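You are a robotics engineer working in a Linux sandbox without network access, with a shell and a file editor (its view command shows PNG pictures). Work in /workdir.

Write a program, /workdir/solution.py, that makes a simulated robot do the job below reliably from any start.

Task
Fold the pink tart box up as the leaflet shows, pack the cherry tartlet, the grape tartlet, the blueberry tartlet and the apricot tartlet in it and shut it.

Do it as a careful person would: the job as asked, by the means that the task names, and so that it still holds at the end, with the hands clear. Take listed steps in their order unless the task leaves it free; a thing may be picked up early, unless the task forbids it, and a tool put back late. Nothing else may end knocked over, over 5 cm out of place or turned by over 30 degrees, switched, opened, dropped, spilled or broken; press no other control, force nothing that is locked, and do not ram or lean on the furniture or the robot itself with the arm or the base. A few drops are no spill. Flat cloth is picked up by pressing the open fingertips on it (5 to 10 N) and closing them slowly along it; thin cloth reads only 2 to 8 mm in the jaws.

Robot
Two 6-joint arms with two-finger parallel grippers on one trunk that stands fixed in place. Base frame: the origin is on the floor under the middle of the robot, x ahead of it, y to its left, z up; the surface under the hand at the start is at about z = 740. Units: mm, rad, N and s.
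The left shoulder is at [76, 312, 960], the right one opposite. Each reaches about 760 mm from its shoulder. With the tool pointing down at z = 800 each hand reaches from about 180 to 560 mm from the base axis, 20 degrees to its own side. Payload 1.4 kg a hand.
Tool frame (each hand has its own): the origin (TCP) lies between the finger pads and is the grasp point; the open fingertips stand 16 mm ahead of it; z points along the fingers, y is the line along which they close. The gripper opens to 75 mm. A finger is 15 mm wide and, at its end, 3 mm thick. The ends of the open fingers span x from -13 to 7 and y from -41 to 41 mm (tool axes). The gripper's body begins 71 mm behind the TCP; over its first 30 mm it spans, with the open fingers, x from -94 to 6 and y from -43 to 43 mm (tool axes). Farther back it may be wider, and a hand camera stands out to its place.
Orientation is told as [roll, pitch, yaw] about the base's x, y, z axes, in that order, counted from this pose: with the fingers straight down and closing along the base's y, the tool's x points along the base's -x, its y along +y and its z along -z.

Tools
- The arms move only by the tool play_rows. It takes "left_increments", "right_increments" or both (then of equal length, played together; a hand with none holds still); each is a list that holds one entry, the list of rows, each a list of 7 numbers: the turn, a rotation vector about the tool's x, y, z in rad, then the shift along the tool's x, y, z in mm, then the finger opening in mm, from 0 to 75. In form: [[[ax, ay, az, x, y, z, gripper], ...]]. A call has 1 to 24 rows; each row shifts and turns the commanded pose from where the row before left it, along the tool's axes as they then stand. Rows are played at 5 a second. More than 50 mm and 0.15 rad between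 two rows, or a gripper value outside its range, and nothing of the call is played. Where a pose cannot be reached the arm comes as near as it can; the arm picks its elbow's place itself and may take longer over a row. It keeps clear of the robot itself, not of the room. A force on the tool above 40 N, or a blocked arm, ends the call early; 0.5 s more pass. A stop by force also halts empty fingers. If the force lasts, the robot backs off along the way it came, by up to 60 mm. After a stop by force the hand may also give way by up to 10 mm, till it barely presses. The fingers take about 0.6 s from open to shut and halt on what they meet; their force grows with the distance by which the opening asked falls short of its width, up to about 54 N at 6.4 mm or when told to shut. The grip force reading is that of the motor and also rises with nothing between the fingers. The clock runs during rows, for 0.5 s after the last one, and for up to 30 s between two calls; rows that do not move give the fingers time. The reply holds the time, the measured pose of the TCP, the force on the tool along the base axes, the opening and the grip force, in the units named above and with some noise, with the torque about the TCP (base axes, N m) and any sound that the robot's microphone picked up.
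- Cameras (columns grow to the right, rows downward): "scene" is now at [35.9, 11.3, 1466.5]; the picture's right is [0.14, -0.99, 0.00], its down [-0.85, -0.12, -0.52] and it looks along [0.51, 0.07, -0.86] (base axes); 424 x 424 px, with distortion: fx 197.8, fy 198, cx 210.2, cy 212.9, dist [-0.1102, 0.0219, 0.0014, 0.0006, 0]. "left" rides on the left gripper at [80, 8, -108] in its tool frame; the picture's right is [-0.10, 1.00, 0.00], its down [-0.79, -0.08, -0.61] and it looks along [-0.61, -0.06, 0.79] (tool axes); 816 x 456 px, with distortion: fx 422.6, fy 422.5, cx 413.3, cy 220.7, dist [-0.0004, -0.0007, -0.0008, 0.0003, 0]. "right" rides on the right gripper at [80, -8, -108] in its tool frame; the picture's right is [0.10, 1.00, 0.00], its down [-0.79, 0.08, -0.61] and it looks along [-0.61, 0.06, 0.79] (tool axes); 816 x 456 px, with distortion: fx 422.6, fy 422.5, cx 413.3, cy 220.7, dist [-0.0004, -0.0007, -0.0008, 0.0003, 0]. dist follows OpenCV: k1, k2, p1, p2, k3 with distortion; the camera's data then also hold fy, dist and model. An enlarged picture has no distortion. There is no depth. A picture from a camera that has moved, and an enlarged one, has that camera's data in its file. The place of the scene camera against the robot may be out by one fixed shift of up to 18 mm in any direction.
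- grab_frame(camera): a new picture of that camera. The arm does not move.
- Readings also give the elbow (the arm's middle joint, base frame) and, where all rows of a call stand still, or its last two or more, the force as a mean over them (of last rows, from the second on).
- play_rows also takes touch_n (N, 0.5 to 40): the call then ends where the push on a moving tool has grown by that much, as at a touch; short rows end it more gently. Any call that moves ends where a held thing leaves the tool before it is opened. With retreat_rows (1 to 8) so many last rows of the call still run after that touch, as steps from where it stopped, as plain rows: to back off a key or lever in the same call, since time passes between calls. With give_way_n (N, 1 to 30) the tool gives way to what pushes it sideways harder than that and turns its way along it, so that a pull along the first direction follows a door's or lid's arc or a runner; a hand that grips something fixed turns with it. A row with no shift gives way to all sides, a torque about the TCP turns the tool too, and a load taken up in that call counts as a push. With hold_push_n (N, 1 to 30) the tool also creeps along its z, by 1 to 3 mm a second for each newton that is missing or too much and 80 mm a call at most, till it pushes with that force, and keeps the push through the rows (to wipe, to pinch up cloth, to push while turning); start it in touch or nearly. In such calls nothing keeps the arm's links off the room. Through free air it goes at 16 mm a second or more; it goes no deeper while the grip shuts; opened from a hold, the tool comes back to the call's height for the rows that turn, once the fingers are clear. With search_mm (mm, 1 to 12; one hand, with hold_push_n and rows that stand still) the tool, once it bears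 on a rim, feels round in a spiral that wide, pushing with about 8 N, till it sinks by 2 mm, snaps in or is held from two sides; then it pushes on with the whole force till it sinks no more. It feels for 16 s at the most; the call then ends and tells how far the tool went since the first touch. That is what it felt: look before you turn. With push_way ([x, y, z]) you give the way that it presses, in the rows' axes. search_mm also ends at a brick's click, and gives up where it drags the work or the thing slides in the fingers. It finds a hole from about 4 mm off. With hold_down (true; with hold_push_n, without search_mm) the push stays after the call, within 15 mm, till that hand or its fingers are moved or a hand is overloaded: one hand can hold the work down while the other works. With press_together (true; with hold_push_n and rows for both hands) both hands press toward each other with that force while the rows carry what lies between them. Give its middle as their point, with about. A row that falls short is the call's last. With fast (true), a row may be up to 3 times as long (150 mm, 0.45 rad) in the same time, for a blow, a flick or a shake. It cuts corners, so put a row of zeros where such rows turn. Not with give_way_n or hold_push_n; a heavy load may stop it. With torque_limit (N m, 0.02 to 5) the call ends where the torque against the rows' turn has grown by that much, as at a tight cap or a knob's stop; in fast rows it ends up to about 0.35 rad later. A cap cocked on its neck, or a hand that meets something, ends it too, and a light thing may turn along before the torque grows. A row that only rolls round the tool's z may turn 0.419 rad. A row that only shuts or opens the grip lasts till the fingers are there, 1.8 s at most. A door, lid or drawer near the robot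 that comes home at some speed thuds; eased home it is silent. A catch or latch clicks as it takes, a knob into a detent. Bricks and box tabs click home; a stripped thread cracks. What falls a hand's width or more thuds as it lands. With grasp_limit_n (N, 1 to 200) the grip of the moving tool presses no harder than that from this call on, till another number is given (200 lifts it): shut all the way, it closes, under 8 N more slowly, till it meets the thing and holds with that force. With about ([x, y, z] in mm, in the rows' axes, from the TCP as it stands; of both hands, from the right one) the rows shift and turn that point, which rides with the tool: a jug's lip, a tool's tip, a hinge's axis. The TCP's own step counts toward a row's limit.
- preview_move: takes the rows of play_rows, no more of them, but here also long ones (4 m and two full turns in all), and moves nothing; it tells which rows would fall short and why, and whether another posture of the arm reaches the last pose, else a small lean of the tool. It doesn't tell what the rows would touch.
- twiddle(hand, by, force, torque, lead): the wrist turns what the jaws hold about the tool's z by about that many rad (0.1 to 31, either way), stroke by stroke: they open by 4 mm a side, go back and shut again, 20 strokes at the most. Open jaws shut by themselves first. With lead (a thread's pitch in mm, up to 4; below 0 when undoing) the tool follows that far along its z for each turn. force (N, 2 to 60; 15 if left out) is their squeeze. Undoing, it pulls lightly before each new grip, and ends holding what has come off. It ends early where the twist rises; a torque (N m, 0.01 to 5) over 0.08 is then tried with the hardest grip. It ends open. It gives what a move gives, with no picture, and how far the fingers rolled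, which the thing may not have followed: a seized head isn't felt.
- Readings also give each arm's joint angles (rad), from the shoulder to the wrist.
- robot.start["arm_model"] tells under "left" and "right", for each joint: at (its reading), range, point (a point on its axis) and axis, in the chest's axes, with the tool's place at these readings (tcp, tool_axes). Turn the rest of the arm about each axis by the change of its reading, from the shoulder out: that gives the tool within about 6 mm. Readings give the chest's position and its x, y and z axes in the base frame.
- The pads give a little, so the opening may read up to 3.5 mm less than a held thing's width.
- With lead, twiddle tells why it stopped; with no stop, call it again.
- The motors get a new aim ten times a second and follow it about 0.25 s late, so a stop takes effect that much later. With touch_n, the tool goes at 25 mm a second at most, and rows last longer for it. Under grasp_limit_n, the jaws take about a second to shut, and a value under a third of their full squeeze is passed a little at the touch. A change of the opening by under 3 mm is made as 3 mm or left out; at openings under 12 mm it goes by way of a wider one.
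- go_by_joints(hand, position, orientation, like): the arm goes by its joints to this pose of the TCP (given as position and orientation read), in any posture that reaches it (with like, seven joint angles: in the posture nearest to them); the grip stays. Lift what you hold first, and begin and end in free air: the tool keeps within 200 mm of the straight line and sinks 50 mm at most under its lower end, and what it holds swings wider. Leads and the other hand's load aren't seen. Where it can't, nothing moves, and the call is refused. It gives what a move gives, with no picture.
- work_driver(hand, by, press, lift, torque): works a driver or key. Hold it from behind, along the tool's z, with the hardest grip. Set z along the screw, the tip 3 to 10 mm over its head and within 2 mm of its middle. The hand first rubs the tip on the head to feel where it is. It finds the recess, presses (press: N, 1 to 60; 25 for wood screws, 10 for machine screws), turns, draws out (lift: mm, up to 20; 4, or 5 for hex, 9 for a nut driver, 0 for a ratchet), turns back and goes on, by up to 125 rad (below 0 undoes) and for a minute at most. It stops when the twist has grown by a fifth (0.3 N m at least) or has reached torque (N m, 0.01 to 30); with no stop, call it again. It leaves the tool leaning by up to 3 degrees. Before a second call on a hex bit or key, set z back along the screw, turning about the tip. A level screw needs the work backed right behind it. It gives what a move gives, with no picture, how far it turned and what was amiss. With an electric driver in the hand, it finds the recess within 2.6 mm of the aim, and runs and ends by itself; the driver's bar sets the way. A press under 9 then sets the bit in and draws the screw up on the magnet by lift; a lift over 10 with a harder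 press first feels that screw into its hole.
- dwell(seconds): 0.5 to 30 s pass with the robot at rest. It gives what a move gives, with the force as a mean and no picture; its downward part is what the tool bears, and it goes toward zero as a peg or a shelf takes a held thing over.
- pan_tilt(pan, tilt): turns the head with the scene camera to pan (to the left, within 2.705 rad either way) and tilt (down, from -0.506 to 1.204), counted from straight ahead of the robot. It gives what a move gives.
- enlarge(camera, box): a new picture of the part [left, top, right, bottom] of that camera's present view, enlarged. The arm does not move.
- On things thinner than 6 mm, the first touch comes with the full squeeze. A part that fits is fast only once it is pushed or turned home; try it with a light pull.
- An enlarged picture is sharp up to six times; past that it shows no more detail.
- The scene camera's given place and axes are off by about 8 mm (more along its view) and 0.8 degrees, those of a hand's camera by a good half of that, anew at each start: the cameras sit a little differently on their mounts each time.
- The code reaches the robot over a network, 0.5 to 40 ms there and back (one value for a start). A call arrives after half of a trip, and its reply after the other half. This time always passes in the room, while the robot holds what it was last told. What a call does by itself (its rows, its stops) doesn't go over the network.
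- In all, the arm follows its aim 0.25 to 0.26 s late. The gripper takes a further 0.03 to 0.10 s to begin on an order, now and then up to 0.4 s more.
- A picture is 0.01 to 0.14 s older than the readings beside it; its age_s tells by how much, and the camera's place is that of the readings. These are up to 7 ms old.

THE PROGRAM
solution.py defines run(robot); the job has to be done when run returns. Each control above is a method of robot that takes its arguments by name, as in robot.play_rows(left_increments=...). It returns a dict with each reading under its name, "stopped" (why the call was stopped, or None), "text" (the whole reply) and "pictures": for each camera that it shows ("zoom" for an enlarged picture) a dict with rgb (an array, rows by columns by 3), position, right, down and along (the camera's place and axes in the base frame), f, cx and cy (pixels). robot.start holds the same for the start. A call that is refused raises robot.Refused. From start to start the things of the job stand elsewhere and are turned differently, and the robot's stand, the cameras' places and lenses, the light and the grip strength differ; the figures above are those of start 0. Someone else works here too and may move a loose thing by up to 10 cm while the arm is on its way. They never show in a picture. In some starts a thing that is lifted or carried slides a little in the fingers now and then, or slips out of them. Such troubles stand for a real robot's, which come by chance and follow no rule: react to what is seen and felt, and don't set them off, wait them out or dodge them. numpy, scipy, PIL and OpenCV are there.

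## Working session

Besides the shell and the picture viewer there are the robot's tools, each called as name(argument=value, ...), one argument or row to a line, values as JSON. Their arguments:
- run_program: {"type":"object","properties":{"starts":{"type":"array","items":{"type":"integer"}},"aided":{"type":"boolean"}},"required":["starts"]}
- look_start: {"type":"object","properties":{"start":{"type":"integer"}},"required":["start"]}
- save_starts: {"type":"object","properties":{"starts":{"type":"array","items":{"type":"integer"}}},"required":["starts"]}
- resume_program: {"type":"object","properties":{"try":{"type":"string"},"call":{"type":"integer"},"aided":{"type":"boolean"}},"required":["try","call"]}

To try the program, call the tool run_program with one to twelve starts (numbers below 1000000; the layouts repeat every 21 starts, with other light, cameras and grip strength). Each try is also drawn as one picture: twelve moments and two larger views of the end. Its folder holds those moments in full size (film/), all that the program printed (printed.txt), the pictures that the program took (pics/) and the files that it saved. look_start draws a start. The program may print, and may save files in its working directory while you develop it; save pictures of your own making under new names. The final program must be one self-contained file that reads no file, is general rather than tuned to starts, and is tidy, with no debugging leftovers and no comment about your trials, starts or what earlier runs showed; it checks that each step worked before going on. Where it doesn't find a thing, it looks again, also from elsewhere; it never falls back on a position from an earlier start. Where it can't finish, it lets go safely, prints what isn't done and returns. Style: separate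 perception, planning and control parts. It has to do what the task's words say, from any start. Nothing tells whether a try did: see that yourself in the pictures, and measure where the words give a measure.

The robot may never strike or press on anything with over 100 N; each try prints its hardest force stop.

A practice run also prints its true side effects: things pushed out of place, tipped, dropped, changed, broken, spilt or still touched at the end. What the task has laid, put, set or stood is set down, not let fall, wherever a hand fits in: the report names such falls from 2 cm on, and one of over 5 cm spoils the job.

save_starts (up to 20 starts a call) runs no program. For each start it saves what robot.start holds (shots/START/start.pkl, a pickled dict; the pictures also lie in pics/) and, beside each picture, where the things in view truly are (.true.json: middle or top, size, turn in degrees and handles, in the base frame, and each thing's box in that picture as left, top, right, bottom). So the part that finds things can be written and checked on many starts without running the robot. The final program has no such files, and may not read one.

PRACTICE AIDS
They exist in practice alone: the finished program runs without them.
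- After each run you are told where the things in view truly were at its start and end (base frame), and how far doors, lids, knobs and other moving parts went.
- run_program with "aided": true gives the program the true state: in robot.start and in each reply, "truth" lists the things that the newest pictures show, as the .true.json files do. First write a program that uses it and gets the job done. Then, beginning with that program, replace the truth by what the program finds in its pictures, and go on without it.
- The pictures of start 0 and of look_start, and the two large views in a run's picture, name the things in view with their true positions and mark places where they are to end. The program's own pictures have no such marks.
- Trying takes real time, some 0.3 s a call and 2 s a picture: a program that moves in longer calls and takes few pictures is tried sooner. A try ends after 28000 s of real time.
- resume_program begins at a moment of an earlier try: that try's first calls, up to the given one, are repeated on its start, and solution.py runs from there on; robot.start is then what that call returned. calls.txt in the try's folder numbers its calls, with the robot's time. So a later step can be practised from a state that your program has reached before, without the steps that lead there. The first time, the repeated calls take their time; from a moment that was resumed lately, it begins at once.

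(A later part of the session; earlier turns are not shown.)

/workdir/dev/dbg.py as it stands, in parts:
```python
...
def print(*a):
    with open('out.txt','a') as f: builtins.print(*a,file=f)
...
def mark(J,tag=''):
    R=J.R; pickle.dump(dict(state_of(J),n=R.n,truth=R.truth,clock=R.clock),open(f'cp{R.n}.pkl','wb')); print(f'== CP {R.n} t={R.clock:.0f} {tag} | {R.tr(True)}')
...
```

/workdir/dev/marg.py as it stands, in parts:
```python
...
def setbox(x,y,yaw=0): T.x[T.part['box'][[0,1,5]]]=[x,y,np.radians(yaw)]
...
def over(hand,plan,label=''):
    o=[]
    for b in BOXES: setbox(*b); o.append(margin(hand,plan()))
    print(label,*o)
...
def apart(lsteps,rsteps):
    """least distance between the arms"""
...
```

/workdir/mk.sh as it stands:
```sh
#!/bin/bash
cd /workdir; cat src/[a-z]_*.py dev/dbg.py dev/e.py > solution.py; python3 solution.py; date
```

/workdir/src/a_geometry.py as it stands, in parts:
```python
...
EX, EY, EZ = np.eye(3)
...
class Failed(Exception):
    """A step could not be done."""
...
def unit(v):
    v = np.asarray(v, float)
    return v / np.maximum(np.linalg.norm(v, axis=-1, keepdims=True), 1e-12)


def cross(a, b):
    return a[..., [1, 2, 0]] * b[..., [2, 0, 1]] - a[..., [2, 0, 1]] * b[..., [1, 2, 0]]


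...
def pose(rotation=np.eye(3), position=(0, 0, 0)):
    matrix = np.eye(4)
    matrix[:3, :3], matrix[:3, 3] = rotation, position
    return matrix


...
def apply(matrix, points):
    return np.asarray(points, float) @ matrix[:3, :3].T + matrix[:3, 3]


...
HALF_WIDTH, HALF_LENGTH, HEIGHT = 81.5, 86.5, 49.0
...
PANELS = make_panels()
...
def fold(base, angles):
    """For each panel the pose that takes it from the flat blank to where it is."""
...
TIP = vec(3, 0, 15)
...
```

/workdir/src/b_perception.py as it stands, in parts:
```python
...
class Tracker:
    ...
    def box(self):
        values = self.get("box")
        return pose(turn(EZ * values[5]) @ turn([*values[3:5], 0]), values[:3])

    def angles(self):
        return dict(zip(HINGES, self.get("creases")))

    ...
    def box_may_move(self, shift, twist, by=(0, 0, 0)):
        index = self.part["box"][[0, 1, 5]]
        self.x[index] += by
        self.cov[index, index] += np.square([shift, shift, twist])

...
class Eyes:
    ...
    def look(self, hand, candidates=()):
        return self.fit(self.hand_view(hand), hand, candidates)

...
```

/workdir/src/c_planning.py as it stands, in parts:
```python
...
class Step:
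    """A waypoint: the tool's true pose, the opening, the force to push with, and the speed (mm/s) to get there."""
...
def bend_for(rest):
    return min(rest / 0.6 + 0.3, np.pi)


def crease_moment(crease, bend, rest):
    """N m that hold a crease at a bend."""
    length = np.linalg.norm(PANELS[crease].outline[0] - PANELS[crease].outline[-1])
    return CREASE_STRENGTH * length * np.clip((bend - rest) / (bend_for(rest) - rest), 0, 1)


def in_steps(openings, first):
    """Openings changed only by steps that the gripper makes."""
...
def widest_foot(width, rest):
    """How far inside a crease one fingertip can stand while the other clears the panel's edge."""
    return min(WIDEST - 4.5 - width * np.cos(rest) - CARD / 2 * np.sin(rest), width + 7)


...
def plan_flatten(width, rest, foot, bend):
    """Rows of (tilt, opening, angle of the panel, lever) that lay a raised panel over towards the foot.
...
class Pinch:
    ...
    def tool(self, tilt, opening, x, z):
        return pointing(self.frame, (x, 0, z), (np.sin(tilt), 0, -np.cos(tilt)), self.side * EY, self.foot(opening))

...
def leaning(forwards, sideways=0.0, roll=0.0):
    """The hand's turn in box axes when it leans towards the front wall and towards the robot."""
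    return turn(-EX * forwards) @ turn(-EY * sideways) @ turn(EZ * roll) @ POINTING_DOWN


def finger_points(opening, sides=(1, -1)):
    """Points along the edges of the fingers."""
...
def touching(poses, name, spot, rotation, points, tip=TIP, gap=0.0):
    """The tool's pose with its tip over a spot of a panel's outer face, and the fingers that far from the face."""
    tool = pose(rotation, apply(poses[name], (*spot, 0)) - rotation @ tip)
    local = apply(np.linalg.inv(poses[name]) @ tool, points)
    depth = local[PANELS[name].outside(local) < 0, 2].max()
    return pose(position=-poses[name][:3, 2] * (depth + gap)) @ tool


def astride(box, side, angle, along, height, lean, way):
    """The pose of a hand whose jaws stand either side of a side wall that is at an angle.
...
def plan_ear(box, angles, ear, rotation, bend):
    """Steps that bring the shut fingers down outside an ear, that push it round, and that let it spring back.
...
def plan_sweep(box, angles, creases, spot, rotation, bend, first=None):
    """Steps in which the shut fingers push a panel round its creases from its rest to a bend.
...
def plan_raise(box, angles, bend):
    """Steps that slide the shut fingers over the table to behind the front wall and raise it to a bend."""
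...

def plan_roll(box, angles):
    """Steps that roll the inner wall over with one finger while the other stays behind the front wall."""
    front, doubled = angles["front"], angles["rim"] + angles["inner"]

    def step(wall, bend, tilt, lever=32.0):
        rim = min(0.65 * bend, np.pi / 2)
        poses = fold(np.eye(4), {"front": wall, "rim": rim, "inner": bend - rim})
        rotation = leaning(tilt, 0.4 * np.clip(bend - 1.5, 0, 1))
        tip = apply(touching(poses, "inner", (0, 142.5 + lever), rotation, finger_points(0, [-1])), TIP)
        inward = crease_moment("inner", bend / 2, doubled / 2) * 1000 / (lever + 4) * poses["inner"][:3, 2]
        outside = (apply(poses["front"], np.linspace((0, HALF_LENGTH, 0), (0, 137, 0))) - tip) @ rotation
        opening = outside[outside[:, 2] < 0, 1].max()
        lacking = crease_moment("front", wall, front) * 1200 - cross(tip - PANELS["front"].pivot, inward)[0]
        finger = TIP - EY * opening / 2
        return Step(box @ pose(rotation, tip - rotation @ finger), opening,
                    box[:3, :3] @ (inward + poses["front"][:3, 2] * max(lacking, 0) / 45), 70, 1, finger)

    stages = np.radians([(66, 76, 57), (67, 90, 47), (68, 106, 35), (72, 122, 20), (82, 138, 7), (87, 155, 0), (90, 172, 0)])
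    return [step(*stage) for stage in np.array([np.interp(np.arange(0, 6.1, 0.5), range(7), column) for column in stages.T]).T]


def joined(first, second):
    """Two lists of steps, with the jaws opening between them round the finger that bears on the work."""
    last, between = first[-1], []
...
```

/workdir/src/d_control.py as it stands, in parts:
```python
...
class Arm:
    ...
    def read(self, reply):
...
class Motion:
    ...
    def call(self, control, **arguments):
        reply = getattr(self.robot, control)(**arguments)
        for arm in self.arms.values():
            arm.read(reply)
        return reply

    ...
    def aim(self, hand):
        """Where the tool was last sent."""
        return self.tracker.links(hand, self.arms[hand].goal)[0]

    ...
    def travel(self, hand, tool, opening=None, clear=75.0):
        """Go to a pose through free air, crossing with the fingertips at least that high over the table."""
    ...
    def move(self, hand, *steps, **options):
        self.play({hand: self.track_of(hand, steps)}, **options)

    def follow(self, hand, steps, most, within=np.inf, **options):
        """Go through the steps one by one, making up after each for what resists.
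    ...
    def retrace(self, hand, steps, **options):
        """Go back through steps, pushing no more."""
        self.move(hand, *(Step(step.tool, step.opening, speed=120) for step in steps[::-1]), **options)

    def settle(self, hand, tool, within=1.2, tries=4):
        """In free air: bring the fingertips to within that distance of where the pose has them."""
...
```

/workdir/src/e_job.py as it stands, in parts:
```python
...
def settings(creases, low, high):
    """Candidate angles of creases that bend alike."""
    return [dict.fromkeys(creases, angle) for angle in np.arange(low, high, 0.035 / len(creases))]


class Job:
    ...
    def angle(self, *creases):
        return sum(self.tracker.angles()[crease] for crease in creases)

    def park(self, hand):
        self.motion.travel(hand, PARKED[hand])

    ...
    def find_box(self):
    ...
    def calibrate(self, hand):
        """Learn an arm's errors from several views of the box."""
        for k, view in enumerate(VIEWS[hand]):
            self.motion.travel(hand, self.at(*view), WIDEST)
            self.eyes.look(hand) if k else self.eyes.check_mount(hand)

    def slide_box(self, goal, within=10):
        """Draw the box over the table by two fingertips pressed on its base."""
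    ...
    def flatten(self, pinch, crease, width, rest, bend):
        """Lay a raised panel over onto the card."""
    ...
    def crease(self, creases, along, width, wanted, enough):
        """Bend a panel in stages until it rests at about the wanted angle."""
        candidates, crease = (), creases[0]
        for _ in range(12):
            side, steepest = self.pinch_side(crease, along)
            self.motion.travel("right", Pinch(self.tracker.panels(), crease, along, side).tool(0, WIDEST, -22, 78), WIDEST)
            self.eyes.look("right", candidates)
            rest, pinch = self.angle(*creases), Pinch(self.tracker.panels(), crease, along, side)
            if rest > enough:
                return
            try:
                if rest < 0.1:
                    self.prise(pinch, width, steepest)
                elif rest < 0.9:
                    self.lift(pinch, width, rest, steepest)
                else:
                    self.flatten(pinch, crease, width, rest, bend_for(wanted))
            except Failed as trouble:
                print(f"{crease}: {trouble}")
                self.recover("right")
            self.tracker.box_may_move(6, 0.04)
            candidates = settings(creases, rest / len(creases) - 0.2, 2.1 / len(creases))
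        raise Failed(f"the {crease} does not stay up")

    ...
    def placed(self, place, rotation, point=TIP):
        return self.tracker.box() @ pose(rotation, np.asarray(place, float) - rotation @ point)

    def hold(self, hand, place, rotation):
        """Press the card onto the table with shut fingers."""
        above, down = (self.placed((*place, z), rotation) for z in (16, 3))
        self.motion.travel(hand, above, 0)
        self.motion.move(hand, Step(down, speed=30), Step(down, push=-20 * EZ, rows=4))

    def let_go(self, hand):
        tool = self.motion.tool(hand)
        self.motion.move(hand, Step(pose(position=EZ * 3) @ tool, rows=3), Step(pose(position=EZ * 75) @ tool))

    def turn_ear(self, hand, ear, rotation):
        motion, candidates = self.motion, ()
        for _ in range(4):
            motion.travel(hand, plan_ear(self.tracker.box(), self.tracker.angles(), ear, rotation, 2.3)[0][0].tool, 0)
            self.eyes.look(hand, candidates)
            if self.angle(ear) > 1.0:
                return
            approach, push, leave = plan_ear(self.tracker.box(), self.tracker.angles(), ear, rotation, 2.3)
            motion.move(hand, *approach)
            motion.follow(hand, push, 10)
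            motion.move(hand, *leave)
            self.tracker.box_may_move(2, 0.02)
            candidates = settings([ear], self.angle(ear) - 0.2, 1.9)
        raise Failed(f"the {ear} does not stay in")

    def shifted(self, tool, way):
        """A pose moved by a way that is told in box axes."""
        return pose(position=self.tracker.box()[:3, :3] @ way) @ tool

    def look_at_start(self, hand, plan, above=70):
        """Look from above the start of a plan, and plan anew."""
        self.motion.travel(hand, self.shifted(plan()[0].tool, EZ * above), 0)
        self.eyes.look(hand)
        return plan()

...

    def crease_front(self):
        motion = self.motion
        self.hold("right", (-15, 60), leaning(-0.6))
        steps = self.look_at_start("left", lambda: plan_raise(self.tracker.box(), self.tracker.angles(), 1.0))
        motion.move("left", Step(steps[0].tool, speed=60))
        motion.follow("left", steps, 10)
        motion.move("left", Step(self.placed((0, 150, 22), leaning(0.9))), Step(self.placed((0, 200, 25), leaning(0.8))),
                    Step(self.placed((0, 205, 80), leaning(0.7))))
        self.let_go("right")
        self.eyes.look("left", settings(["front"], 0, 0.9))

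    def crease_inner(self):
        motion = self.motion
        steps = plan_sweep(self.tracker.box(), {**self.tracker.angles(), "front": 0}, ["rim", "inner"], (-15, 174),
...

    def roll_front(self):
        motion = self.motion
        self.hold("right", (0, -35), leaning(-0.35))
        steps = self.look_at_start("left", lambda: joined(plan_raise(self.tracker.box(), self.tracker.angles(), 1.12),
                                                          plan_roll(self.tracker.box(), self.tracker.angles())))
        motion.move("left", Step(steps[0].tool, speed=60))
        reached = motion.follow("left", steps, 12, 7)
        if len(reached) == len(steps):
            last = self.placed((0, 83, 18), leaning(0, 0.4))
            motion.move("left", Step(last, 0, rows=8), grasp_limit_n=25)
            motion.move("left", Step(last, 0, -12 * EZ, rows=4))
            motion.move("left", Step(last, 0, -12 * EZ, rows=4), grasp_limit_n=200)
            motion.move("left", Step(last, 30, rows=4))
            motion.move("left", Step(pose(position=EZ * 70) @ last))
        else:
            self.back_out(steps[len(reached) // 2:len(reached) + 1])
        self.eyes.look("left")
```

```bash
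cd /workdir && python3 - <<'E'
p='/workdir/src/e_job.py'; s=open(p).read()
a=s.index('    def turn_ear'); b=s.index('    def shifted')
s=s[:a]+'''    def side_pose(self, side, angle, height=14):
        return astride(self.tracker.box(), side, angle, -45, height, -0.3, 1)

    def grip_side(self, side, angle):
        """Take a side wall between the right hand's jaws and hold it at an angle."""
        self.motion.travel("right", self.side_pose(side, angle, 75), 50)
        self.motion.move("right", Step(self.side_pose(side, angle), speed=70))
        self.motion.settle("right", self.side_pose(side, angle))
        self.motion.move("right", Step(self.side_pose(side, angle), 0, rows=7), grasp_limit_n=30)

    def leave_side(self, side):
        """Set the gripped side wall upright and let go."""
        self.motion.move("right", Step(self.side_pose(side, 1.62), rows=3), Step(self.side_pose(side, 1.62), 14, rows=2),
                         Step(self.side_pose(side, 1.62), 45, rows=2), Step(self.side_pose(side, 1.57, 80)), grasp_limit_n=200)

    def turn_ear(self, hand, ear, rotation):
        motion, candidates = self.motion, ()
        for _ in range(4):
            motion.travel(hand, plan_ear(self.tracker.box(), self.tracker.angles(), ear, rotation, 2.65)[0][0].tool, 0)
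            self.eyes.look(hand, candidates)
            if self.angle(ear) > 1.2:
                return
            approach, push, leave = plan_ear(self.tracker.box(), self.tracker.angles(), ear, rotation, 2.65)
            motion.move(hand, *approach)
            motion.follow(hand, push, 10)
            motion.call("dwell", seconds=3)
            motion.move(hand, *leave)
            self.tracker.box_may_move(2, 0.02)
            candidates = settings([ear], self.angle(ear) - 0.2, 1.9)
        raise Failed(f"the {ear} does not stay in")

'''+s[b:]
a=s.index('    def crease_front'); b=s.index('    def roll_front')
s=s[:a]+'''    def crease_front(self):
        motion = self.motion
        self.hold("right", (0, -35), leaning(-0.35))
        steps = self.look_at_start("left", lambda: plan_raise(self.tracker.box(), self.tracker.angles(), 1.5))
        motion.move("left", Step(steps[0].tool, speed=60))
        motion.follow("left", steps[:-1], 10)
        motion.follow("left", steps[-1:], 10, 3)
        motion.call("dwell", seconds=3)
        motion.move("left", Step(self.placed((0, 150, 36), leaning(0.9))), Step(self.placed((0, 180, 90), leaning(0.7))))
        self.let_go("right")
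        self.eyes.look("left", settings(["front"], 0, 1.2))

'''+s[b:]
s=s.replace('''        steps = self.look_at_start("left", lambda: joined(plan_raise(self.tracker.box(), self.tracker.angles(), 1.12),
                                                          plan_roll(self.tracker.box(), self.tracker.angles())))
''','''        steps = self.look_at_start("left", lambda: plan_roll(self.tracker.box(), self.tracker.angles()))
''')
s=s.replace("self.flatten(pinch, crease, width, rest, bend_for(wanted))","self.flatten(pinch, crease, width, rest, bend_for(wanted - 0.12))")
open(p,'w').write(s)
p='/workdir/src/c_planning.py'; s=open(p).read()
s=s[:s.index('def plan_roll')]+'''def plan_roll(box, angles):
    """Steps that push the front wall up and roll the inner wall over, with the other finger behind the front wall."""
    front, doubled = angles["front"], angles["rim"] + angles["inner"]

    def step(wall, bend, tilt, lever=32.0):
        poses = fold(np.eye(4), {"front": wall, "rim": bend / 2, "inner": bend / 2})
        rotation = leaning(tilt, 0.4 * np.clip(bend - 1.2, 0, 1))
        tip = apply(touching(poses, "inner", (0, 142.5 + lever), rotation, finger_points(0, [-1])), TIP)
        inward = crease_moment("inner", bend / 2, doubled / 2) * 1000 / (lever + 4) * poses["inner"][:3, 2]
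        outside = (apply(poses["front"], np.linspace((0, HALF_LENGTH, 0), (0, 137, 0))) - tip) @ rotation
        opening = min(outside[outside[:, 2] < 0, 1].max(initial=30) + np.interp(bend, (1.5, 2), (5, 0)), 55)
        lacking = crease_moment("front", wall, front) * 1000 - cross(tip - PANELS["front"].pivot, inward)[0]
        finger = TIP - EY * opening / 2
        return Step(box @ pose(rotation, tip - rotation @ finger), opening,
                    box[:3, :3] @ (inward + poses["front"][:3, 2] * max(lacking, 0) / 45), 70, 1, finger)

    stages = np.radians([(0, 0, 62), (66, 42, 62), (80, 50, 58), (88, 66, 47), (89, 88, 31), (88, 110, 16), (88, 130, 5), (89, 150, 0), (90, 172, 0)])
    stages[:, :2] = np.maximum(stages[:, :2], (front, doubled))
    steps = [step(*stage) for stage in np.array([np.interp(np.arange(0, 8.1, 0.5), range(9), column) for column in stages.T]).T]
    for planned, opening in zip(steps, in_steps([planned.opening for planned in steps], steps[0].opening)):
        planned.opening = opening
    return [Step(pose(position=box[:3, 1] * 25) @ steps[0].tool, steps[0].opening)] + steps
'''
open(p,'w').write(s)
p='/workdir/src/e_job.py'; s=open(p).read()
s=s.replace("self.motion.travel(hand, self.shifted(plan()[0].tool, EZ * above), 0)","self.motion.travel(hand, self.shifted(plan()[0].tool, EZ * above), plan()[0].opening)")
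open(p,'w').write(s)
E
cat > dev/e.py <<'E'
def prep(J):
    J.find_box(); J.calibrate('right')
    if type(J.R.r).__name__=='Fake': J.tracker.x[J.tracker.part['box'][:2]]=[400,-195]
    J.slide_box((403,-195)); J.park('right'); J.calibrate('left')
def sides(J):
    J.hold('left',(0,168),leaning(0.5))
    for s in ('near','far'): J.crease([s+' side'],0,48.8,1.63,1.5)
    J.let_go('left')
def ears(J):
    if J.angle('near side')<1.5: sides(J); mark(J,'deep')
    J.R.verbose=True
    for s,rot in (('near',leaning(0.5,0,-0.6)),('far',leaning(0.55,0.35))):
        J.grip_side(s+' side',1.5); J.turn_ear('left',s+' front ear',lambda a: rot); J.leave_side(s+' side')
def inner(J):
    J.R.verbose=False
    J.park('left'); J.crease(['rim','inner'],-16,54.3,1,0.3)
def pre(J):
    J.R.verbose=True; J.crease_front()
def roll(J):
    J.R.verbose=True; J.roll_front()
STAGES=[prep,sides,ears,inner,pre,roll][:5]
def exp(J,n):
    for k in range(getattr(J,'stage',0),len(STAGES)):
        STAGES[k](J); J.stage=k+1; mark(J,STAGES[k].__name__)
E
./mk.sh; cat > tmp/t.py <<'E'
exec(open('/workdir/dev/marg.py').read())
B={**T.angles(),'front':0.85,'rim':0.2,'inner':0.2}
ro=lambda: plan_roll(T.box(),B)
over('left',ro,'roll'); over('left',lambda: plan_raise(T.box(),T.angles(),1.5),'raise')
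setbox(0,0)
for s in ro(): print((apply(s.tool,TIP-EY*s.opening/2)-EZ*740).round()[1:],(apply(s.tool,TIP+EY*s.opening/2)-EZ*740).round()[1:] if s.opening else '',round(s.opening),s.push[1:3].round(1),np.degrees(np.arctan2(-s.tool[1,2],-s.tool[2,2])).round(),end=' | ')
print(); print([np.round(r,2).tolist() for r in plan_flatten(48.8,1.36,widest_foot(48.8,1.36),bend_for(1.51))])
E
python3 tmp/t.py
```

```text
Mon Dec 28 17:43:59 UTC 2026
roll 0.58j4x248 0.63j3x228 0.54j4x267 0.63j4x253 0.53j4x242
raise 0.69j4x294 0.79j4x256 0.62j4x324 0.74j4x281 0.62j4x300
[160.  74.] [177.  43.] 35 [0. 0.] 62.0 | [135.  74.] [152.  43.] 35 [0. 0.] 62.0 | [118.  81.] [134.  51.] 35 [-1.  0.] 62.0 | [99. 84.] [115.  53.] 35 [-1.9 -0.6] 62.0 | [86. 84.] [103.  54.] 35 [-2.1 -1.2] 60.0 | [74. 82.] [98. 43.] 47 [-2.2 -1.8] 58.0 | [65. 78.] [95. 38.] 50 [-2.3 -2.9] 53.0 | [56. 72.] [92. 33.] 53 [-2.  -4.1] 47.0 | [53. 65.] [92. 34.] 50 [-1.3 -5.1] 39.0 | [50. 59.] [93. 34.] 50 [-0.3 -5.2] 31.0 | [51. 53.] [91. 35.] 45 [ 0.5 -5.2] 24.0 | [51. 47.] [90. 36.] 40 [ 0.4 -4.9] 16.0 | [53. 41.] [89. 35.] 37 [ 0.3 -4.5] 10.0 | [55. 36.] [89. 33.] 34 [ 0.2 -4. ] 5.0 | [58. 31.] [89. 29.] 30 [ 0.1 -3.4] 2.0 | [62. 26.] [92. 26.] 30 [-0.1 -2.6] -0.0 | [67. 22.] [98. 22.] 30 [-0.2 -1.7] -0.0 | [73. 20.] [104.  20.] 30 [-0.3 -0.7] -0.0 | 
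[[0.06, 70.11, 1.36, 48.8], [0.18, 66.12, 1.54, 48.8], [0.29, 61.33, 1.72, 48.8], [0.41, 55.77, 1.91, 48.8], [0.53, 49.49, 2.09, 48.8], [0.52, 43.92, 2.27, 29.28], [0.49, 38.74, 2.45, 29.28], [0.43, 33.96, 2.63, 29.28], [0.31, 30.0, 2.82, 29.28]]
```

```bash
cd /workdir && python3 - <<'E'
p='/workdir/src/c_planning.py'; s=open(p).read()
s=s.replace("outside[outside[:, 2] < 0, 1].max(initial=30) + np.interp(bend, (1.5, 2), (5, 0)), 55)","outside[outside[:, 2] < 0, 1].max(initial=30 * (wall < 1.5)) + np.interp(bend, (1.5, 2), (5, 0)), 55)")
open(p,'w').write(s)
E
sed -i 's/^STAGES=.*/STAGES=[prep,sides,ears,inner,pre,roll]/' dev/e.py; ./mk.sh
```

```text
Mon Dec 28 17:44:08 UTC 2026
```

resume_program(
  try="034_start12",
  call=109,
  aided=true,
)

```text
start 12: the program ran to its end; ended at 407 s after 75 calls; force stops 0; side effects: tart box inner is still touched; picture: runs/044_start12/film.png
truly, at the start (base frame, mm): pink tart box middle [510.0, -142.0, 742.0], turned 180.0 degrees; cherry tartlet middle [628.0, 162.0, 762.0], turned 96.0 degrees; pink tart box inside top [510.0, -143.0, 743.0], turned 180.0 degrees; grape tartlet middle [619.0, 248.0, 762.0], turned 119.0 degrees; blueberry tartlet middle [528.0, 151.0, 762.0], turned 142.0 degrees; apricot tartlet middle [519.0, 237.0, 762.0], turned 165.0 degrees; pink tart box right side middle [404.0, -141.0, 742.0], turned to -0.0 degrees (shut 90.0, open 0.0); pink tart box right front ear middle [404.0, -29.0, 741.0], turned to 0.0 degrees (shut 90.0, open 0.0); pink tart box right back ear middle [404.0, -252.0, 742.0], turned to -0.0 degrees (shut 90.0, open 0.0); pink tart box front wall middle [510.0, -30.0, 741.0], turned to 0.0 degrees (shut 90.0, open 0.0); pink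 tart box wall top middle [510.0, -2.0, 741.0], turned to -0.0 degrees (shut 90.0, open 0.0); pink tart box inner wall middle [510.0, 25.0, 741.0], turned to -0.0 degrees (shut 90.0, open 0.0); pink tart box back wall middle [510.0, -253.0, 742.0], turned to -0.0 degrees (shut 90.0, open 0.0); pink tart box right lid wing middle [414.0, -362.0, 741.0], turned to 0.0 degrees (shut 90.0, open 0.0); pink tart box left side middle [616.0, -142.0, 742.0], turned to -0.0 degrees (shut 90.0, open 0.0); pink tart box left front ear middle [616.0, -29.0, 741.0], turned to 0.0 degrees (shut 90.0, open 0.0)
truly, at the end (base frame, mm): pink tart box middle [398.0, -184.0, 742.0], turned -180.0 degrees; pink tart box inside top [398.0, -185.0, 743.0], turned -180.0 degrees; blueberry tartlet middle [528.0, 151.0, 762.0], turned 142.0 degrees; apricot tartlet middle [519.0, 237.0, 762.0], turned 165.0 degrees; pink tart box inner wall middle [398.0, -17.0, 741.0], turned to 0.2 degrees (shut 90.0, open 0.0); pink tart box wall top middle [398.0, -45.0, 741.0], turned to -0.2 degrees (shut 90.0, open 0.0); pink tart box right side middle [313.0, -184.0, 766.0], turned to 81.2 degrees (shut 90.0, open 0.0); pink tart box front wall middle [398.0, -72.0, 742.0], turned to 0.0 degrees (shut 90.0, open 0.0); pink tart box left front ear middle [485.0, -71.0, 765.0], turned to -1.2 degrees (shut 90.0, open 0.0); pink tart box right front ear middle [313.0, -71.0, 766.0], turned to -0.6 degrees (shut 90.0, open 0.0); pink tart box right back ear middle [313.0, -295.0, 766.0], turned to -0.6 degrees (shut 90.0, open 0.0); pink tart box back wall middle [399.0, -295.0, 742.0], turned to 0.0 degrees (shut 90.0, open 0.0); pink tart box left side middle [485.0, -184.0, 766.0], turned to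 78.4 degrees (shut 90.0, open 0.0); pink tart box left back ear middle [486.0, -294.0, 765.0], turned to -1.2 degrees (shut 90.0, open 0.0); pink tart box right lid wing middle [303.0, -404.0, 742.0], turned to 0.0 degrees (shut 90.0, open 0.0); pink tart box lid middle [399.0, -401.0, 742.0], turned to -0.0 degrees (shut 90.0, open 0.0)
truly, parts that move: pink tart box right side turns from 90 (shut) to 0 (open) degrees: -0 at the start, -0 to 137.3 on the way, 81.2 at the end; pink tart box right front ear turns from 90 (shut) to 0 (open) degrees: 0 at the start, -6.4 to 0 on the way, -0.6 at the end; pink tart box right back ear turns from 90 (shut) to 0 (open) degrees: -0 at the start, -6.4 to -0 on the way, -0.6 at the end; pink tart box front wall turns from 90 (shut) to 0 (open) degrees: 0 at the start, 0 to 0 on the way, 0 at the end; pink tart box wall top turns from 90 (shut) to 0 (open) degrees: -0 at the start, -0.2 to -0 on the way, -0.2 at the end; pink tart box inner wall turns from 90 (shut) to 0 (open) degrees: -0 at the start, -0 to 0.2 on the way, 0.2 at the end; pink tart box back wall turns from 90 (shut) to 0 (open) degrees: -0 at the start, -0 to 0.1 on the way, 0 at the end; pink tart box right lid wing turns from 90 (shut) to 0 (open) degrees: 0 at the start, 0 to 0 on the way, 0 at the end
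```

```bash
cd /workdir && cut -c1-140 runs/044_start12/out.txt | grep -v '| $' | head -130
```

```text
resumed /workdir/runs/034_start12/cp109.pkl
#110 travel l[0 169 16] e[0 1 -0] F[0 1 2] g0/43 | (398,-183,2)y0 NS=79 FS=78 FFE=-1 FBE=-1 
  look#114 r 0.88 30 err(4,-3,-0) 
#116 flatten r[-40 -3 5][-69 -3 15] e[-14 -3 2] F[1 0 16] g31/3 | NS=137 NFE=-6 NBE=-6 
#118 flatten r[-28 -1 74][-103 -1 73] e[1 -1 4] F[3 0 0] g75/0 | (398,-183,2)y0 NS=81 NFE=-0 NBE=-0 
  look#120 r 0.86 31 err(5,-3,-1) NS=81/81 score
#122 flatten r[-40 -2 4][-69 -2 16] e[-15 -2 2] F[0 1 16] g31/3 | (398,-184,1)y0 NS=137 NFE=-6 NBE=-6 
#124 flatten r[-28 -0 73][-103 0 72] e[1 -0 3] F[4 0 -1] g75/0 | (398,-184,2)y0 NS=81 NFE=-0 NBE=-0 
  look#126 r 0.71 25 err(4,-2,-0) NS=81/81 score
#128 flatten r[-40 -2 5][-69 -2 15] e[-14 -2 2] F[2 0 16] g31/3 | NS=137 NFE=-6 NBE=-6 
#130 flatten r[-29 -0 73][-104 0 73] e[-0 0 3] F[3 -0 0] g75/0 | (398,-184,2)y0 NS=81 NFE=-0 NBE=-1 
  look#132 r 0.83 29 err(3,-1,-0) NS=81/81 score
#134 flatten r[-39 -3 4][-68 -3 16] e[-13 -3 2] F[2 0 16] g31/3 | NS=137 NFE=-5 NBE=-5 
#136 flatten r[-30 1 72][-104 1 72] e[-1 1 2] F[3 1 -1] g75/0 | (398,-184,2)y0 NS=81 NFE=-1 NBE=-1 
  look#138 r 0.74 26 err(2,-1,0) NS=81/81 score
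#140 flatten r[-38 -2 4][-67 -2 15] e[-12 -2 2] F[2 0 17] g31/4 | NS=137 NFE=-5 NBE=-5 
#142 flatten r[-29 1 72][-103 1 72] e[0 1 2] F[3 1 0] g75/0 | (398,-184,2)y0 NS=81 NFE=-1 NBE=-1 
  look#144 r 0.81 29 err(4,-3,-0) NS=81/81 score
#146 flatten r[-40 -1 5][-69 -1 15] e[-15 -1 2] F[2 1 16] g31/3 | NS=137 NFE=-6 NBE=-6 
#148 flatten r[-29 -0 72][-104 0 72] e[-0 -0 2] F[3 -1 1] g75/0 | (398,-184,2)y0 NS=81 NFE=-0 NBE=-0 
  look#150 r 0.89 32 err(3,-2,-0) NS=81/81 score
#152 flatten r[-40 -2 5][-68 -2 15] e[-14 -2 2] F[2 0 17] g30/3 | NS=137 NFE=-6 NBE=-6 
#154 flatten r[-30 0 72][-105 1 72] e[-1 1 2] F[4 -0 0] g75/0 | (398,-184,2)y0 NS=81 NFE=-0 NBE=-0 
  look#156 r 0.83 29 err(3,-2,-0) NS=81/81 score
#158 flatten r[-38 -2 5][-67 -2 16] e[-13 -2 2] F[1 -1 17] g31/4 | NS=137 NFE=-5 NBE=-5 
#160 flatten r[-28 -0 72][-103 0 73] e[1 0 2] F[3 0 -0] g75/0 | (398,-184,2)y0 NS=81 NFE=-1 NBE=-1 
  look#162 r 0.80 28 err(3,-2,-0) NS=81/81 score
#164 flatten r[-39 -2 5][-68 -2 16] e[-13 -2 2] F[1 1 16] g31/3 | NS=137 NFE=-6 NBE=-6 
#166 flatten r[-29 -1 71][-104 -0 72] e[-0 -0 2] F[3 -1 0] g75/0 | (398,-184,2)y0 NS=81 NFE=-0 NBE=-0 
  look#168 r 0.69 24 err(2,-1,0) NS=81/81 score
#170 flatten r[-38 -2 5][-67 -2 16] e[-13 -2 2] F[2 0 16] g31/3 | NS=137 NFE=-5 NBE=-5 
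#172 flatten r[-31 -0 72][-106 -0 72] e[-2 -0 2] F[3 -0 -0] g75/0 | (398,-184,2)y0 NS=81 NFE=-1 NBE=-1 
  look#174 r 0.74 26 err(2,-1,0) NS=81/81 score
#176 flatten r[-39 -2 4][-67 -2 15] e[-13 -2 2] F[3 -0 17] g30/4 | NS=137 NFE=-6 NBE=-6 
#178 flatten r[-31 -1 70][-106 -0 71] e[-2 -1 1] F[2 1 0] g75/0 | (398,-184,2)y0 NS=81 NFE=-0 NBE=-0 
  look#180 r 0.82 28 err(3,-2,-0) NS=81/81 score
#182 flatten r[-39 -2 5][-68 -2 16] e[-14 -2 2] F[3 1 17] g30/3 | NS=137 NFE=-6 NBE=-6 
#184 flatten r[-30 -0 70][-105 0 71] e[-1 -0 1] F[4 -0 0] g75/0 | (398,-184,2)y0 NS=81 NFE=-1 NBE=-1 
FAILED the near side does not stay up ['exp:1551', 'ears:1537', 'sides:1534', 'crease:1331']
END 184 406.6 (398,-184,2)y0 NS=81 FS=78 FFE=-1 FBE=-1 
```

```bash
cd /workdir && cat > tmp/t.py <<'E'
exec(open('/workdir/dev/marg.py').read())
def P(side,rot,rest=0.9):
    A={**T.angles(),side+' side':rest}; s=1 if side=='far' else -1
    st=plan_sweep(T.box(),A,[side+' side'],(s*(81.5+37),-20),lambda a: rot,2.85)
    for k in st[-3:]: k.push[:3]=25*unit([-s*0.35,0,-1])
    return st
for rot in ((-0.3,0.35,1.57),(-0.3,0.35,-1.57),(-0.2,0.5,0),(-0.2,0.3,-1.2)):
    over('right',lambda:P('near',leaning(*rot)),f'near {rot}'); setbox(398,-190)
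    print('    ',apart([Step(J.placed((0,60,3),leaning(0.55,0.2)),0)],P('near',leaning(*rot))[::4]))
for rot in ((-0.2,0,0),(-0.2,-0.15,0),(-0.2,-0.25,0),(-0.1,-0.15,0),(-0.2,-0.15,1.57)):
    over('right',lambda:P('far',leaning(*rot)),f'far {rot}'); setbox(398,-190)
    print('    ',apart([Step(J.placed((0,60,3),leaning(0.55,0.2)),0)],P('far',leaning(*rot))[::4]))
over('left',lambda:[Step(J.placed((0,60,3),leaning(0.55,0.2)),0,-20*EZ)],'hold')
E
python3 tmp/t.py
```

```text
near (-0.3, 0.35, 1.57) 0.22j2x185 0.15j2x175 0.26j2x195 0.27j2x200 0.22j2x170
     (27, 0, 0)
near (-0.3, 0.35, -1.57) 0.14j2x186 0.16j2x183 0.14j2x188 0.24j2x208 0.04j2x163
     (68, 3, 3)
near (-0.2, 0.5, 0) 0.15j2x121 0.11j2x112 0.19j2x131 0.21j2x137 0.13j2x106
     (61, 0, 0)
near (-0.2, 0.3, -1.2) 0.22j2x189 0.22j2x175 0.24j2x204 0.31j2x200 0.15j2x179
     (55, 3, 3)
far (-0.2, 0, 0) 0.46j3x296 0.47j3x289 0.45j3x302 0.32j3x313 0.55j3x276
     (50, 0, 0)
far (-0.2, -0.15, 0) far 0.08j3x325 far far 0.26j3x312
     far
far (-0.2, -0.25, 0) far far far far far
     far
far (-0.1, -0.15, 0) far 0.06j3x323 far far 0.20j3x314
     far
far (-0.2, -0.15, 1.57) 0.32j3x337 0.35j3x327 0.31j3x345 0.22j3x352 0.41j3x320
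     (5, 0, 0)
hold 0.97j1x230 1.01j1x206 0.86j1x254 1.00j1x229 0.98j1x230
```

```bash
cd /workdir && python3 - <<'E'
p='/workdir/src/e_job.py'; s=open(p).read()
a=s.index('    def side_pose')
s=s[:a]+'''    def press_side(self, side, rotation):
        """Sweep a raised side wall over with the right hand's shut fingers and press its crease."""
        motion, outward = self.motion, np.sign(PANELS[side].middle[0]) * EX
        motion.travel("right", self.placed((HALF_WIDTH + 50) * outward + (0, -20, 75), rotation), 0)
        self.eyes.look("right")
        steps = plan_sweep(self.tracker.box(), self.tracker.angles(), [side], ((HALF_WIDTH + 37) * outward[0], -20), lambda _: rotation, 2.85)
        first = self.shifted(steps[0].tool, 10 * outward)
        motion.move("right", Step(self.shifted(first, 40 * EZ)), Step(first, speed=70))
        reached = motion.follow("right", steps, 24, 4)
        motion.call("dwell", seconds=4)
        motion.retrace("right", steps[-9:len(reached)])
        tool = motion.aim("right")
        motion.move("right", Step(self.shifted(tool, 14 * outward)), Step(self.shifted(tool, 20 * outward + 50 * EZ)))
        self.eyes.look("right", settings([side], 1.0, 1.9))

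'''+s[a:]
open(p,'w').write(s)
p='/workdir/dev/e.py'; s=open(p).read()
s=s.replace("    if J.angle('near side')<1.5: sides(J); mark(J,'deep')\n","""    J.R.verbose=True
    if J.angle('near side')<1.45:
        J.hold('left',(0,60),leaning(0.55,0.2)); J.press_side('near side',leaning(-0.15,0.2,-1.2)); J.press_side('far side',leaning(-0.2)); J.let_go('left'); mark(J,'deep'); raise Failed('stop')
""")
open(p,'w').write(s)
E
./mk.sh
```

```text
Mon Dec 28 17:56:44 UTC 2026
```

resume_program(
  try="034_start12",
  call=109,
  aided=true,
)

```text
start 12: the program ran to its end; ended at 212 s after 1 calls; force stops 0; side effects: none; picture: runs/045_start12/film.png
truly, at the start (base frame, mm): pink tart box middle [510.0, -142.0, 742.0], turned 180.0 degrees; cherry tartlet middle [628.0, 162.0, 762.0], turned 96.0 degrees; pink tart box inside top [510.0, -143.0, 743.0], turned 180.0 degrees; grape tartlet middle [619.0, 248.0, 762.0], turned 119.0 degrees; blueberry tartlet middle [528.0, 151.0, 762.0], turned 142.0 degrees; apricot tartlet middle [519.0, 237.0, 762.0], turned 165.0 degrees; pink tart box right side middle [404.0, -141.0, 742.0], turned to -0.0 degrees (shut 90.0, open 0.0); pink tart box right front ear middle [404.0, -29.0, 741.0], turned to 0.0 degrees (shut 90.0, open 0.0); pink tart box right back ear middle [404.0, -252.0, 742.0], turned to -0.0 degrees (shut 90.0, open 0.0); pink tart box front wall middle [510.0, -30.0, 741.0], turned to 0.0 degrees (shut 90.0, open 0.0); pink tart box wall top middle [510.0, -2.0, 741.0], turned to -0.0 degrees (shut 90.0, open 0.0); pink tart box inner wall middle [510.0, 25.0, 741.0], turned to -0.0 degrees (shut 90.0, open 0.0); pink tart box back wall middle [510.0, -253.0, 742.0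], turned to -0.0 degrees (shut 90.0, open 0.0); pink tart box right lid wing middle [414.0, -362.0, 741.0], turned to 0.0 degrees (shut 90.0, open 0.0); pink tart box left side middle [616.0, -142.0, 742.0], turned to -0.0 degrees (shut 90.0, open 0.0); pink tart box left front ear middle [616.0, -29.0, 741.0], turned to 0.0 degrees (shut 90.0, open 0.0)
truly, at the end (base frame, mm): pink tart box middle [398.0, -183.0, 742.0], turned -180.0 degrees; pink tart box inside top [398.0, -185.0, 743.0], turned -180.0 degrees; pink tart box left side middle [485.0, -183.0, 766.0], turned to 78.5 degrees (shut 90.0, open 0.0); pink tart box front wall middle [398.0, -72.0, 742.0], turned to 0.0 degrees (shut 90.0, open 0.0); pink tart box left front ear middle [485.0, -71.0, 765.0], turned to -1.2 degrees (shut 90.0, open 0.0); pink tart box wall top middle [398.0, -44.0, 742.0], turned to -0.2 degrees (shut 90.0, open 0.0); pink tart box left back ear middle [485.0, -294.0, 765.0], turned to -1.3 degrees (shut 90.0, open 0.0); pink tart box right front ear middle [311.0, -71.0, 765.0], turned to -0.9 degrees (shut 90.0, open 0.0); pink tart box inner wall middle [398.0, -17.0, 741.0], turned to 0.2 degrees (shut 90.0, open 0.0); pink tart box right side middle [312.0, -184.0, 766.0], turned to 78.8 degrees (shut 90.0, open 0.0); pink tart box back wall middle [398.0, -295.0, 742.0], turned to 0.0 degrees (shut 90.0, open 0.0); pink tart box right back ear middle [312.0, -294.0, 765.0], turned to -0.9 degrees (shut 90.0, open 0.0); pink tart box left lid wing middle [495.0, -404.0, 742.0], turned to 0.0 degrees (shut 90.0, open 0.0); pink tart box lid middle [399.0, -401.0, 741.0], turned to 0.0 degrees (shut 90.0, open 0.0); box leaflet middle [787.0, -235.0, 873.0], turned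 -96.0 degrees; pink tart box right lid wing middle [303.0, -404.0, 742.0], turned to 0.0 degrees (shut 90.0, open 0.0)
truly, parts that move: pink tart box right side turns from 90 (shut) to 0 (open) degrees: -0 at the start, -0 to 78.8 on the way, 78.8 at the end; pink tart box right front ear turns from 90 (shut) to 0 (open) degrees: 0 at the start, -0.9 to 0 on the way, -0.9 at the end; pink tart box right back ear turns from 90 (shut) to 0 (open) degrees: -0 at the start, -0.9 to -0 on the way, -0.9 at the end; pink tart box front wall turns from 90 (shut) to 0 (open) degrees: 0 at the start, 0 to 0 on the way, 0 at the end; pink tart box wall top turns from 90 (shut) to 0 (open) degrees: -0 at the start, -0.2 to -0 on the way, -0.2 at the end; pink tart box inner wall turns from 90 (shut) to 0 (open) degrees: -0 at the start, -0 to 0.2 on the way, 0.2 at the end; pink tart box back wall turns from 90 (shut) to 0 (open) degrees: -0 at the start, -0 to -0 on the way, 0 at the end; pink tart box right lid wing turns from 90 (shut) to 0 (open) degrees: 0 at the start, 0 to 0 on the way, 0 at the end
```

```bash
cd /workdir && cut -c1-140 runs/045_start12/out.txt | head -70
```

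```text
resumed /workdir/runs/034_start12/cp109.pkl
#110 travel l[19 51 52] e[0 0 0] F[-2 5 8] g0/43 | (398,-183,2)y0 NS=79 FS=78 FFE=-1 FBE=-1 
FAILED a move was cut short (row 11 (row 11: the arm would meet the other arm; short by 11.0 mm and 0.017 rad)) ['exp:1568', 'ears:1554', 'h
END 110 212.1 (398,-183,2)y0 NS=79 FS=78 FFE=-1 FBE=-1 
```

```bash
cd /workdir && sed -i "s/        J.hold('left',(0,60),leaning(0.55,0.2)); J.press_side/        J.park('right'); J.hold('left',(0,60),leaning(0.55,0.2)); J.press_side/" dev/e.py && ./mk.sh
```

```text
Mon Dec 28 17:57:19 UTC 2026
```

resume_program(
  try="034_start12",
  call=109,
  aided=true,
)

```text
start 12: the program ran to its end; ended at 273 s after 49 calls; force stops 0; side effects: none; picture: runs/046_start12/film.png
truly, at the start (base frame, mm): pink tart box middle [510.0, -142.0, 742.0], turned 180.0 degrees; cherry tartlet middle [628.0, 162.0, 762.0], turned 96.0 degrees; pink tart box inside top [510.0, -143.0, 743.0], turned 180.0 degrees; grape tartlet middle [619.0, 248.0, 762.0], turned 119.0 degrees; blueberry tartlet middle [528.0, 151.0, 762.0], turned 142.0 degrees; apricot tartlet middle [519.0, 237.0, 762.0], turned 165.0 degrees; pink tart box right side middle [404.0, -141.0, 742.0], turned to -0.0 degrees (shut 90.0, open 0.0); pink tart box right front ear middle [404.0, -29.0, 741.0], turned to 0.0 degrees (shut 90.0, open 0.0); pink tart box right back ear middle [404.0, -252.0, 742.0], turned to -0.0 degrees (shut 90.0, open 0.0); pink tart box front wall middle [510.0, -30.0, 741.0], turned to 0.0 degrees (shut 90.0, open 0.0); pink tart box wall top middle [510.0, -2.0, 741.0], turned to -0.0 degrees (shut 90.0, open 0.0); pink tart box inner wall middle [510.0, 25.0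, 741.0], turned to -0.0 degrees (shut 90.0, open 0.0); pink tart box back wall middle [510.0, -253.0, 742.0], turned to -0.0 degrees (shut 90.0, open 0.0); pink tart box right lid wing middle [414.0, -362.0, 741.0], turned to 0.0 degrees (shut 90.0, open 0.0); pink tart box left side middle [616.0, -142.0, 742.0], turned to -0.0 degrees (shut 90.0, open 0.0); pink tart box left front ear middle [616.0, -29.0, 741.0], turned to 0.0 degrees (shut 90.0, open 0.0)
truly, at the end (base frame, mm): pink tart box middle [398.0, -183.0, 742.0], turned -180.0 degrees; cherry tartlet middle [628.0, 162.0, 762.0], turned 96.0 degrees; pink tart box inside top [398.0, -185.0, 743.0], turned -180.0 degrees; pink tart box left side middle [479.0, -183.0, 766.0], turned to 90.8 degrees (shut 90.0, open 0.0); pink tart box front wall middle [398.0, -72.0, 742.0], turned to 0.0 degrees (shut 90.0, open 0.0); pink tart box wall top middle [398.0, -44.0, 742.0], turned to -0.2 degrees (shut 90.0, open 0.0); pink tart box left back ear middle [493.0, -290.0, 766.0], turned to -29.1 degrees (shut 90.0, open 0.0); pink tart box left front ear middle [492.0, -74.0, 766.0], turned to -26.6 degrees (shut 90.0, open 0.0); pink tart box right side middle [318.0, -183.0, 766.0], turned to 94.4 degrees (shut 90.0, open 0.0); pink tart box right front ear middle [298.0, -79.0, 767.0], turned to -43.3 degrees (shut 90.0, open 0.0); pink tart box inner wall middle [398.0, -17.0, 742.0], turned to 0.2 degrees (shut 90.0, open 0.0); pink tart box back wall middle [398.0, -295.0, 742.0], turned to -0.0 degrees (shut 90.0, open 0.0); pink tart box right back ear middle [300.0, -287.0, 767.0], turned to -43.4 degrees (shut 90.0, open 0.0); pink tart box left lid wing middle [494.0, -404.0, 742.0], turned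 to 0.0 degrees (shut 90.0, open 0.0); pink tart box lid middle [398.0, -401.0, 741.0], turned to 0.0 degrees (shut 90.0, open 0.0); box leaflet middle [787.0, -235.0, 873.0], turned -96.0 degrees
truly, parts that move: pink tart box right side turns from 90 (shut) to 0 (open) degrees: -0 at the start, -0 to 161.3 on the way, 94.4 at the end; pink tart box right front ear turns from 90 (shut) to 0 (open) degrees: 0 at the start, -78.9 to 0 on the way, -43.3 at the end; pink tart box right back ear turns from 90 (shut) to 0 (open) degrees: -0 at the start, -78.9 to -0 on the way, -43.4 at the end; pink tart box front wall turns from 90 (shut) to 0 (open) degrees: 0 at the start, 0 to 0 on the way, 0 at the end; pink tart box wall top turns from 90 (shut) to 0 (open) degrees: -0 at the start, -0.2 to -0 on the way, -0.2 at the end; pink tart box inner wall turns from 90 (shut) to 0 (open) degrees: -0 at the start, -0 to 0.2 on the way, 0.2 at the end; pink tart box back wall turns from 90 (shut) to 0 (open) degrees: -0 at the start, -0 to -0 on the way, -0 at the end; pink tart box right lid wing turns from 90 (shut) to 0 (open) degrees: 0 at the start, 0 to 0 on the way, 0 at the end
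```

```bash
cd /workdir && cut -c1-140 runs/046_start12/out.txt | head -80
```

```text
resumed /workdir/runs/034_start12/cp109.pkl
#110 travel r[-174 -205 198][-174 -280 198] e[0 0 3] F[3 -2 2] g75/0 | (398,-183,2)y0 NS=79 FS=78 FFE=-1 
#111 travel l[0 60 16] e[0 -0 -0] F[0 0 2] g0/43 | FBE=-1 
#112 hold l[-5 64 -1] e[-5 4 -4] F[-2 2 24] g0/42 | (398,-184,1)y0 
  look#114 r 0.56 53 err(6,-3,-0) 
#115 press_side r[-117 -20 32] e[-6 0 -3] F[1 1 2] g0/38 | 
#116 press_side r[-101 -20 34] e[0 -0 -1] F[-3 2 2] g0/38 | NS=80 
#117 press_side r[-94 -20 38] e[-2 -0 -1] F[-4 0 1] g0/38 | NS=89 
#118 press_side r[-82 -22 38] e[-2 -2 -1] F[-5 1 1] g0/38 | NS=102 
#119 press_side r[-74 -22 36] e[-2 -2 -2] F[-6 1 2] g0/38 | NS=114 
#120 press_side r[-68 -21 32] e[-4 -1 -3] F[-6 1 2] g0/39 | NS=126 
#121 press_side r[-63 -21 36] e[1 -1 2] F[-3 0 -3] g0/37 | NS=128 
#122 press_side r[-57 -20 32] e[0 -0 2] F[-8 -3 9] g0/39 | NS=138 NFE=-5 NBE=-5 
#123 press_side r[-54 -21 28] e[-3 -1 5] F[-10 -4 16] g0/38 | NS=144 NFE=-17 NBE=-17 
#124 press_side r[-52 -20 25] e[-1 -0 2] F[-7 -7 19] g0/38 | NS=148 NFE=-31 NBE=-31 
#125 press_side r[-48 -20 17] e[-1 -0 2] F[-8 -7 21] g0/38 | NS=161 NFE=-76 NBE=-76 
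#127 retrace r[-103 -22 35] e[-1 -2 -0] F[2 -1 -2] g0/38 | (399,-184,1)y0 NS=94 NFE=-43 NBE=-43 
#128 press_side r[-115 -21 89] e[7 -1 4] F[-0 -1 -2] g0/38 | 
  look#129 r 0.59 79 err(4,-3,-0) NS=94/94 score
  look#131 r 0.51 30 err(4,-3,-0) 
#132 press_side r[108 -19 39] e[2 1 3] F[0 -1 2] g0/38 | 
#133 press_side r[95 -21 31] e[-1 -1 -5] F[8 -0 -1] g0/38 | FS=80 
#134 press_side r[99 -18 40] e[2 2 3] F[8 1 -1] g0/38 | FS=78 
#135 press_side r[97 -19 38] e[0 1 2] F[-5 0 -0] g0/38 | 
#136 press_side r[85 -21 30] e[-2 -1 -8] F[7 1 -2] g0/38 | FS=92 
#137 press_side r[85 -21 36] e[-1 -1 -2] F[8 1 -1] g0/38 | 
#138 press_side r[79 -21 38] e[0 -1 -0] F[8 -0 -1] g0/38 | FS=100 
#139 press_side r[67 -21 37] e[-3 -1 0] F[7 -1 -0] g0/39 | FS=117 
#140 press_side r[60 -17 33] e[-3 3 -0] F[6 0 1] g0/38 | FS=130 
#141 press_side r[65 -17 36] e[2 3 3] F[-1 0 1] g0/38 | FS=121 
#142 press_side r[69 -21 32] e[6 -1 -2] F[7 0 1] g0/38 | FS=120 
#143 press_side r[68 -21 33] e[5 -1 -0] F[2 -1 -1] g0/38 | 
#144 press_side r[60 -18 35] e[-3 2 1] F[7 0 1] g0/38 | FS=128 
#145 press_side r[57 -19 31] e[1 1 2] F[8 1 0] g0/38 | FS=135 
#146 press_side r[66 -19 22] e[15 1 -0] F[6 1 4] g0/38 | 
#147 press_side r[65 -19 22] e[15 1 -1] F[7 1 4] g0/38 | FFE=-2 
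#148 press_side r[59 -17 27] e[8 3 4] F[10 1 5] g0/38 | FS=137 FFE=-4 FBE=-4 
#149 press_side r[57 -17 26] e[6 3 4] F[2 -0 8] g0/38 | FS=139 FFE=-8 FBE=-8 
#150 press_side r[56 -17 25] e[5 3 2] F[9 2 9] g0/38 | FS=141 FFE=-12 FBE=-12 
#151 press_side r[53 -18 22] e[6 2 7] F[9 2 14] g0/38 | FS=144 FFE=-19 FBE=-19 
#152 press_side r[51 -18 19] e[4 2 4] F[9 1 19] g0/38 | FS=148 FFE=-31 FBE=-31 
#153 press_side r[49 -18 17] e[2 2 2] F[7 1 19] g0/38 | FS=152 FFE=-47 FBE=-46 
#155 retrace r[99 -20 39] e[2 0 3] F[-7 -0 -0] g0/38 | (398,-184,1)y0 FS=91 FFE=-27 FBE=-29 
#156 press_side r[117 -21 90] e[1 -1 3] F[-10 -1 -0] g0/38 | 
  look#157 r 0.83 45 err(5,-3,-0) FS=90/91 score
#158 let_go l[-0 61 75] e[3 -3 1] F[-1 -0 -1] g0/43 | (398,-183,2)y0 
== CP 158 t=273 deep | (398,-183,2)y0 NS=94 FS=91 NFE=-43 FFE=-27 NBE=-43 FBE=-29 
FAILED stop ['exp:1568', 'ears:1554']
END 158 273.4 (398,-183,2)y0 NS=94 FS=91 NFE=-43 FFE=-27 NBE=-43 FBE=-29 
```

```bash
cd /workdir && sed -i "s/; raise Failed('stop')//" dev/e.py && ./mk.sh
```

```text
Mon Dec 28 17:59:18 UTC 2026
```

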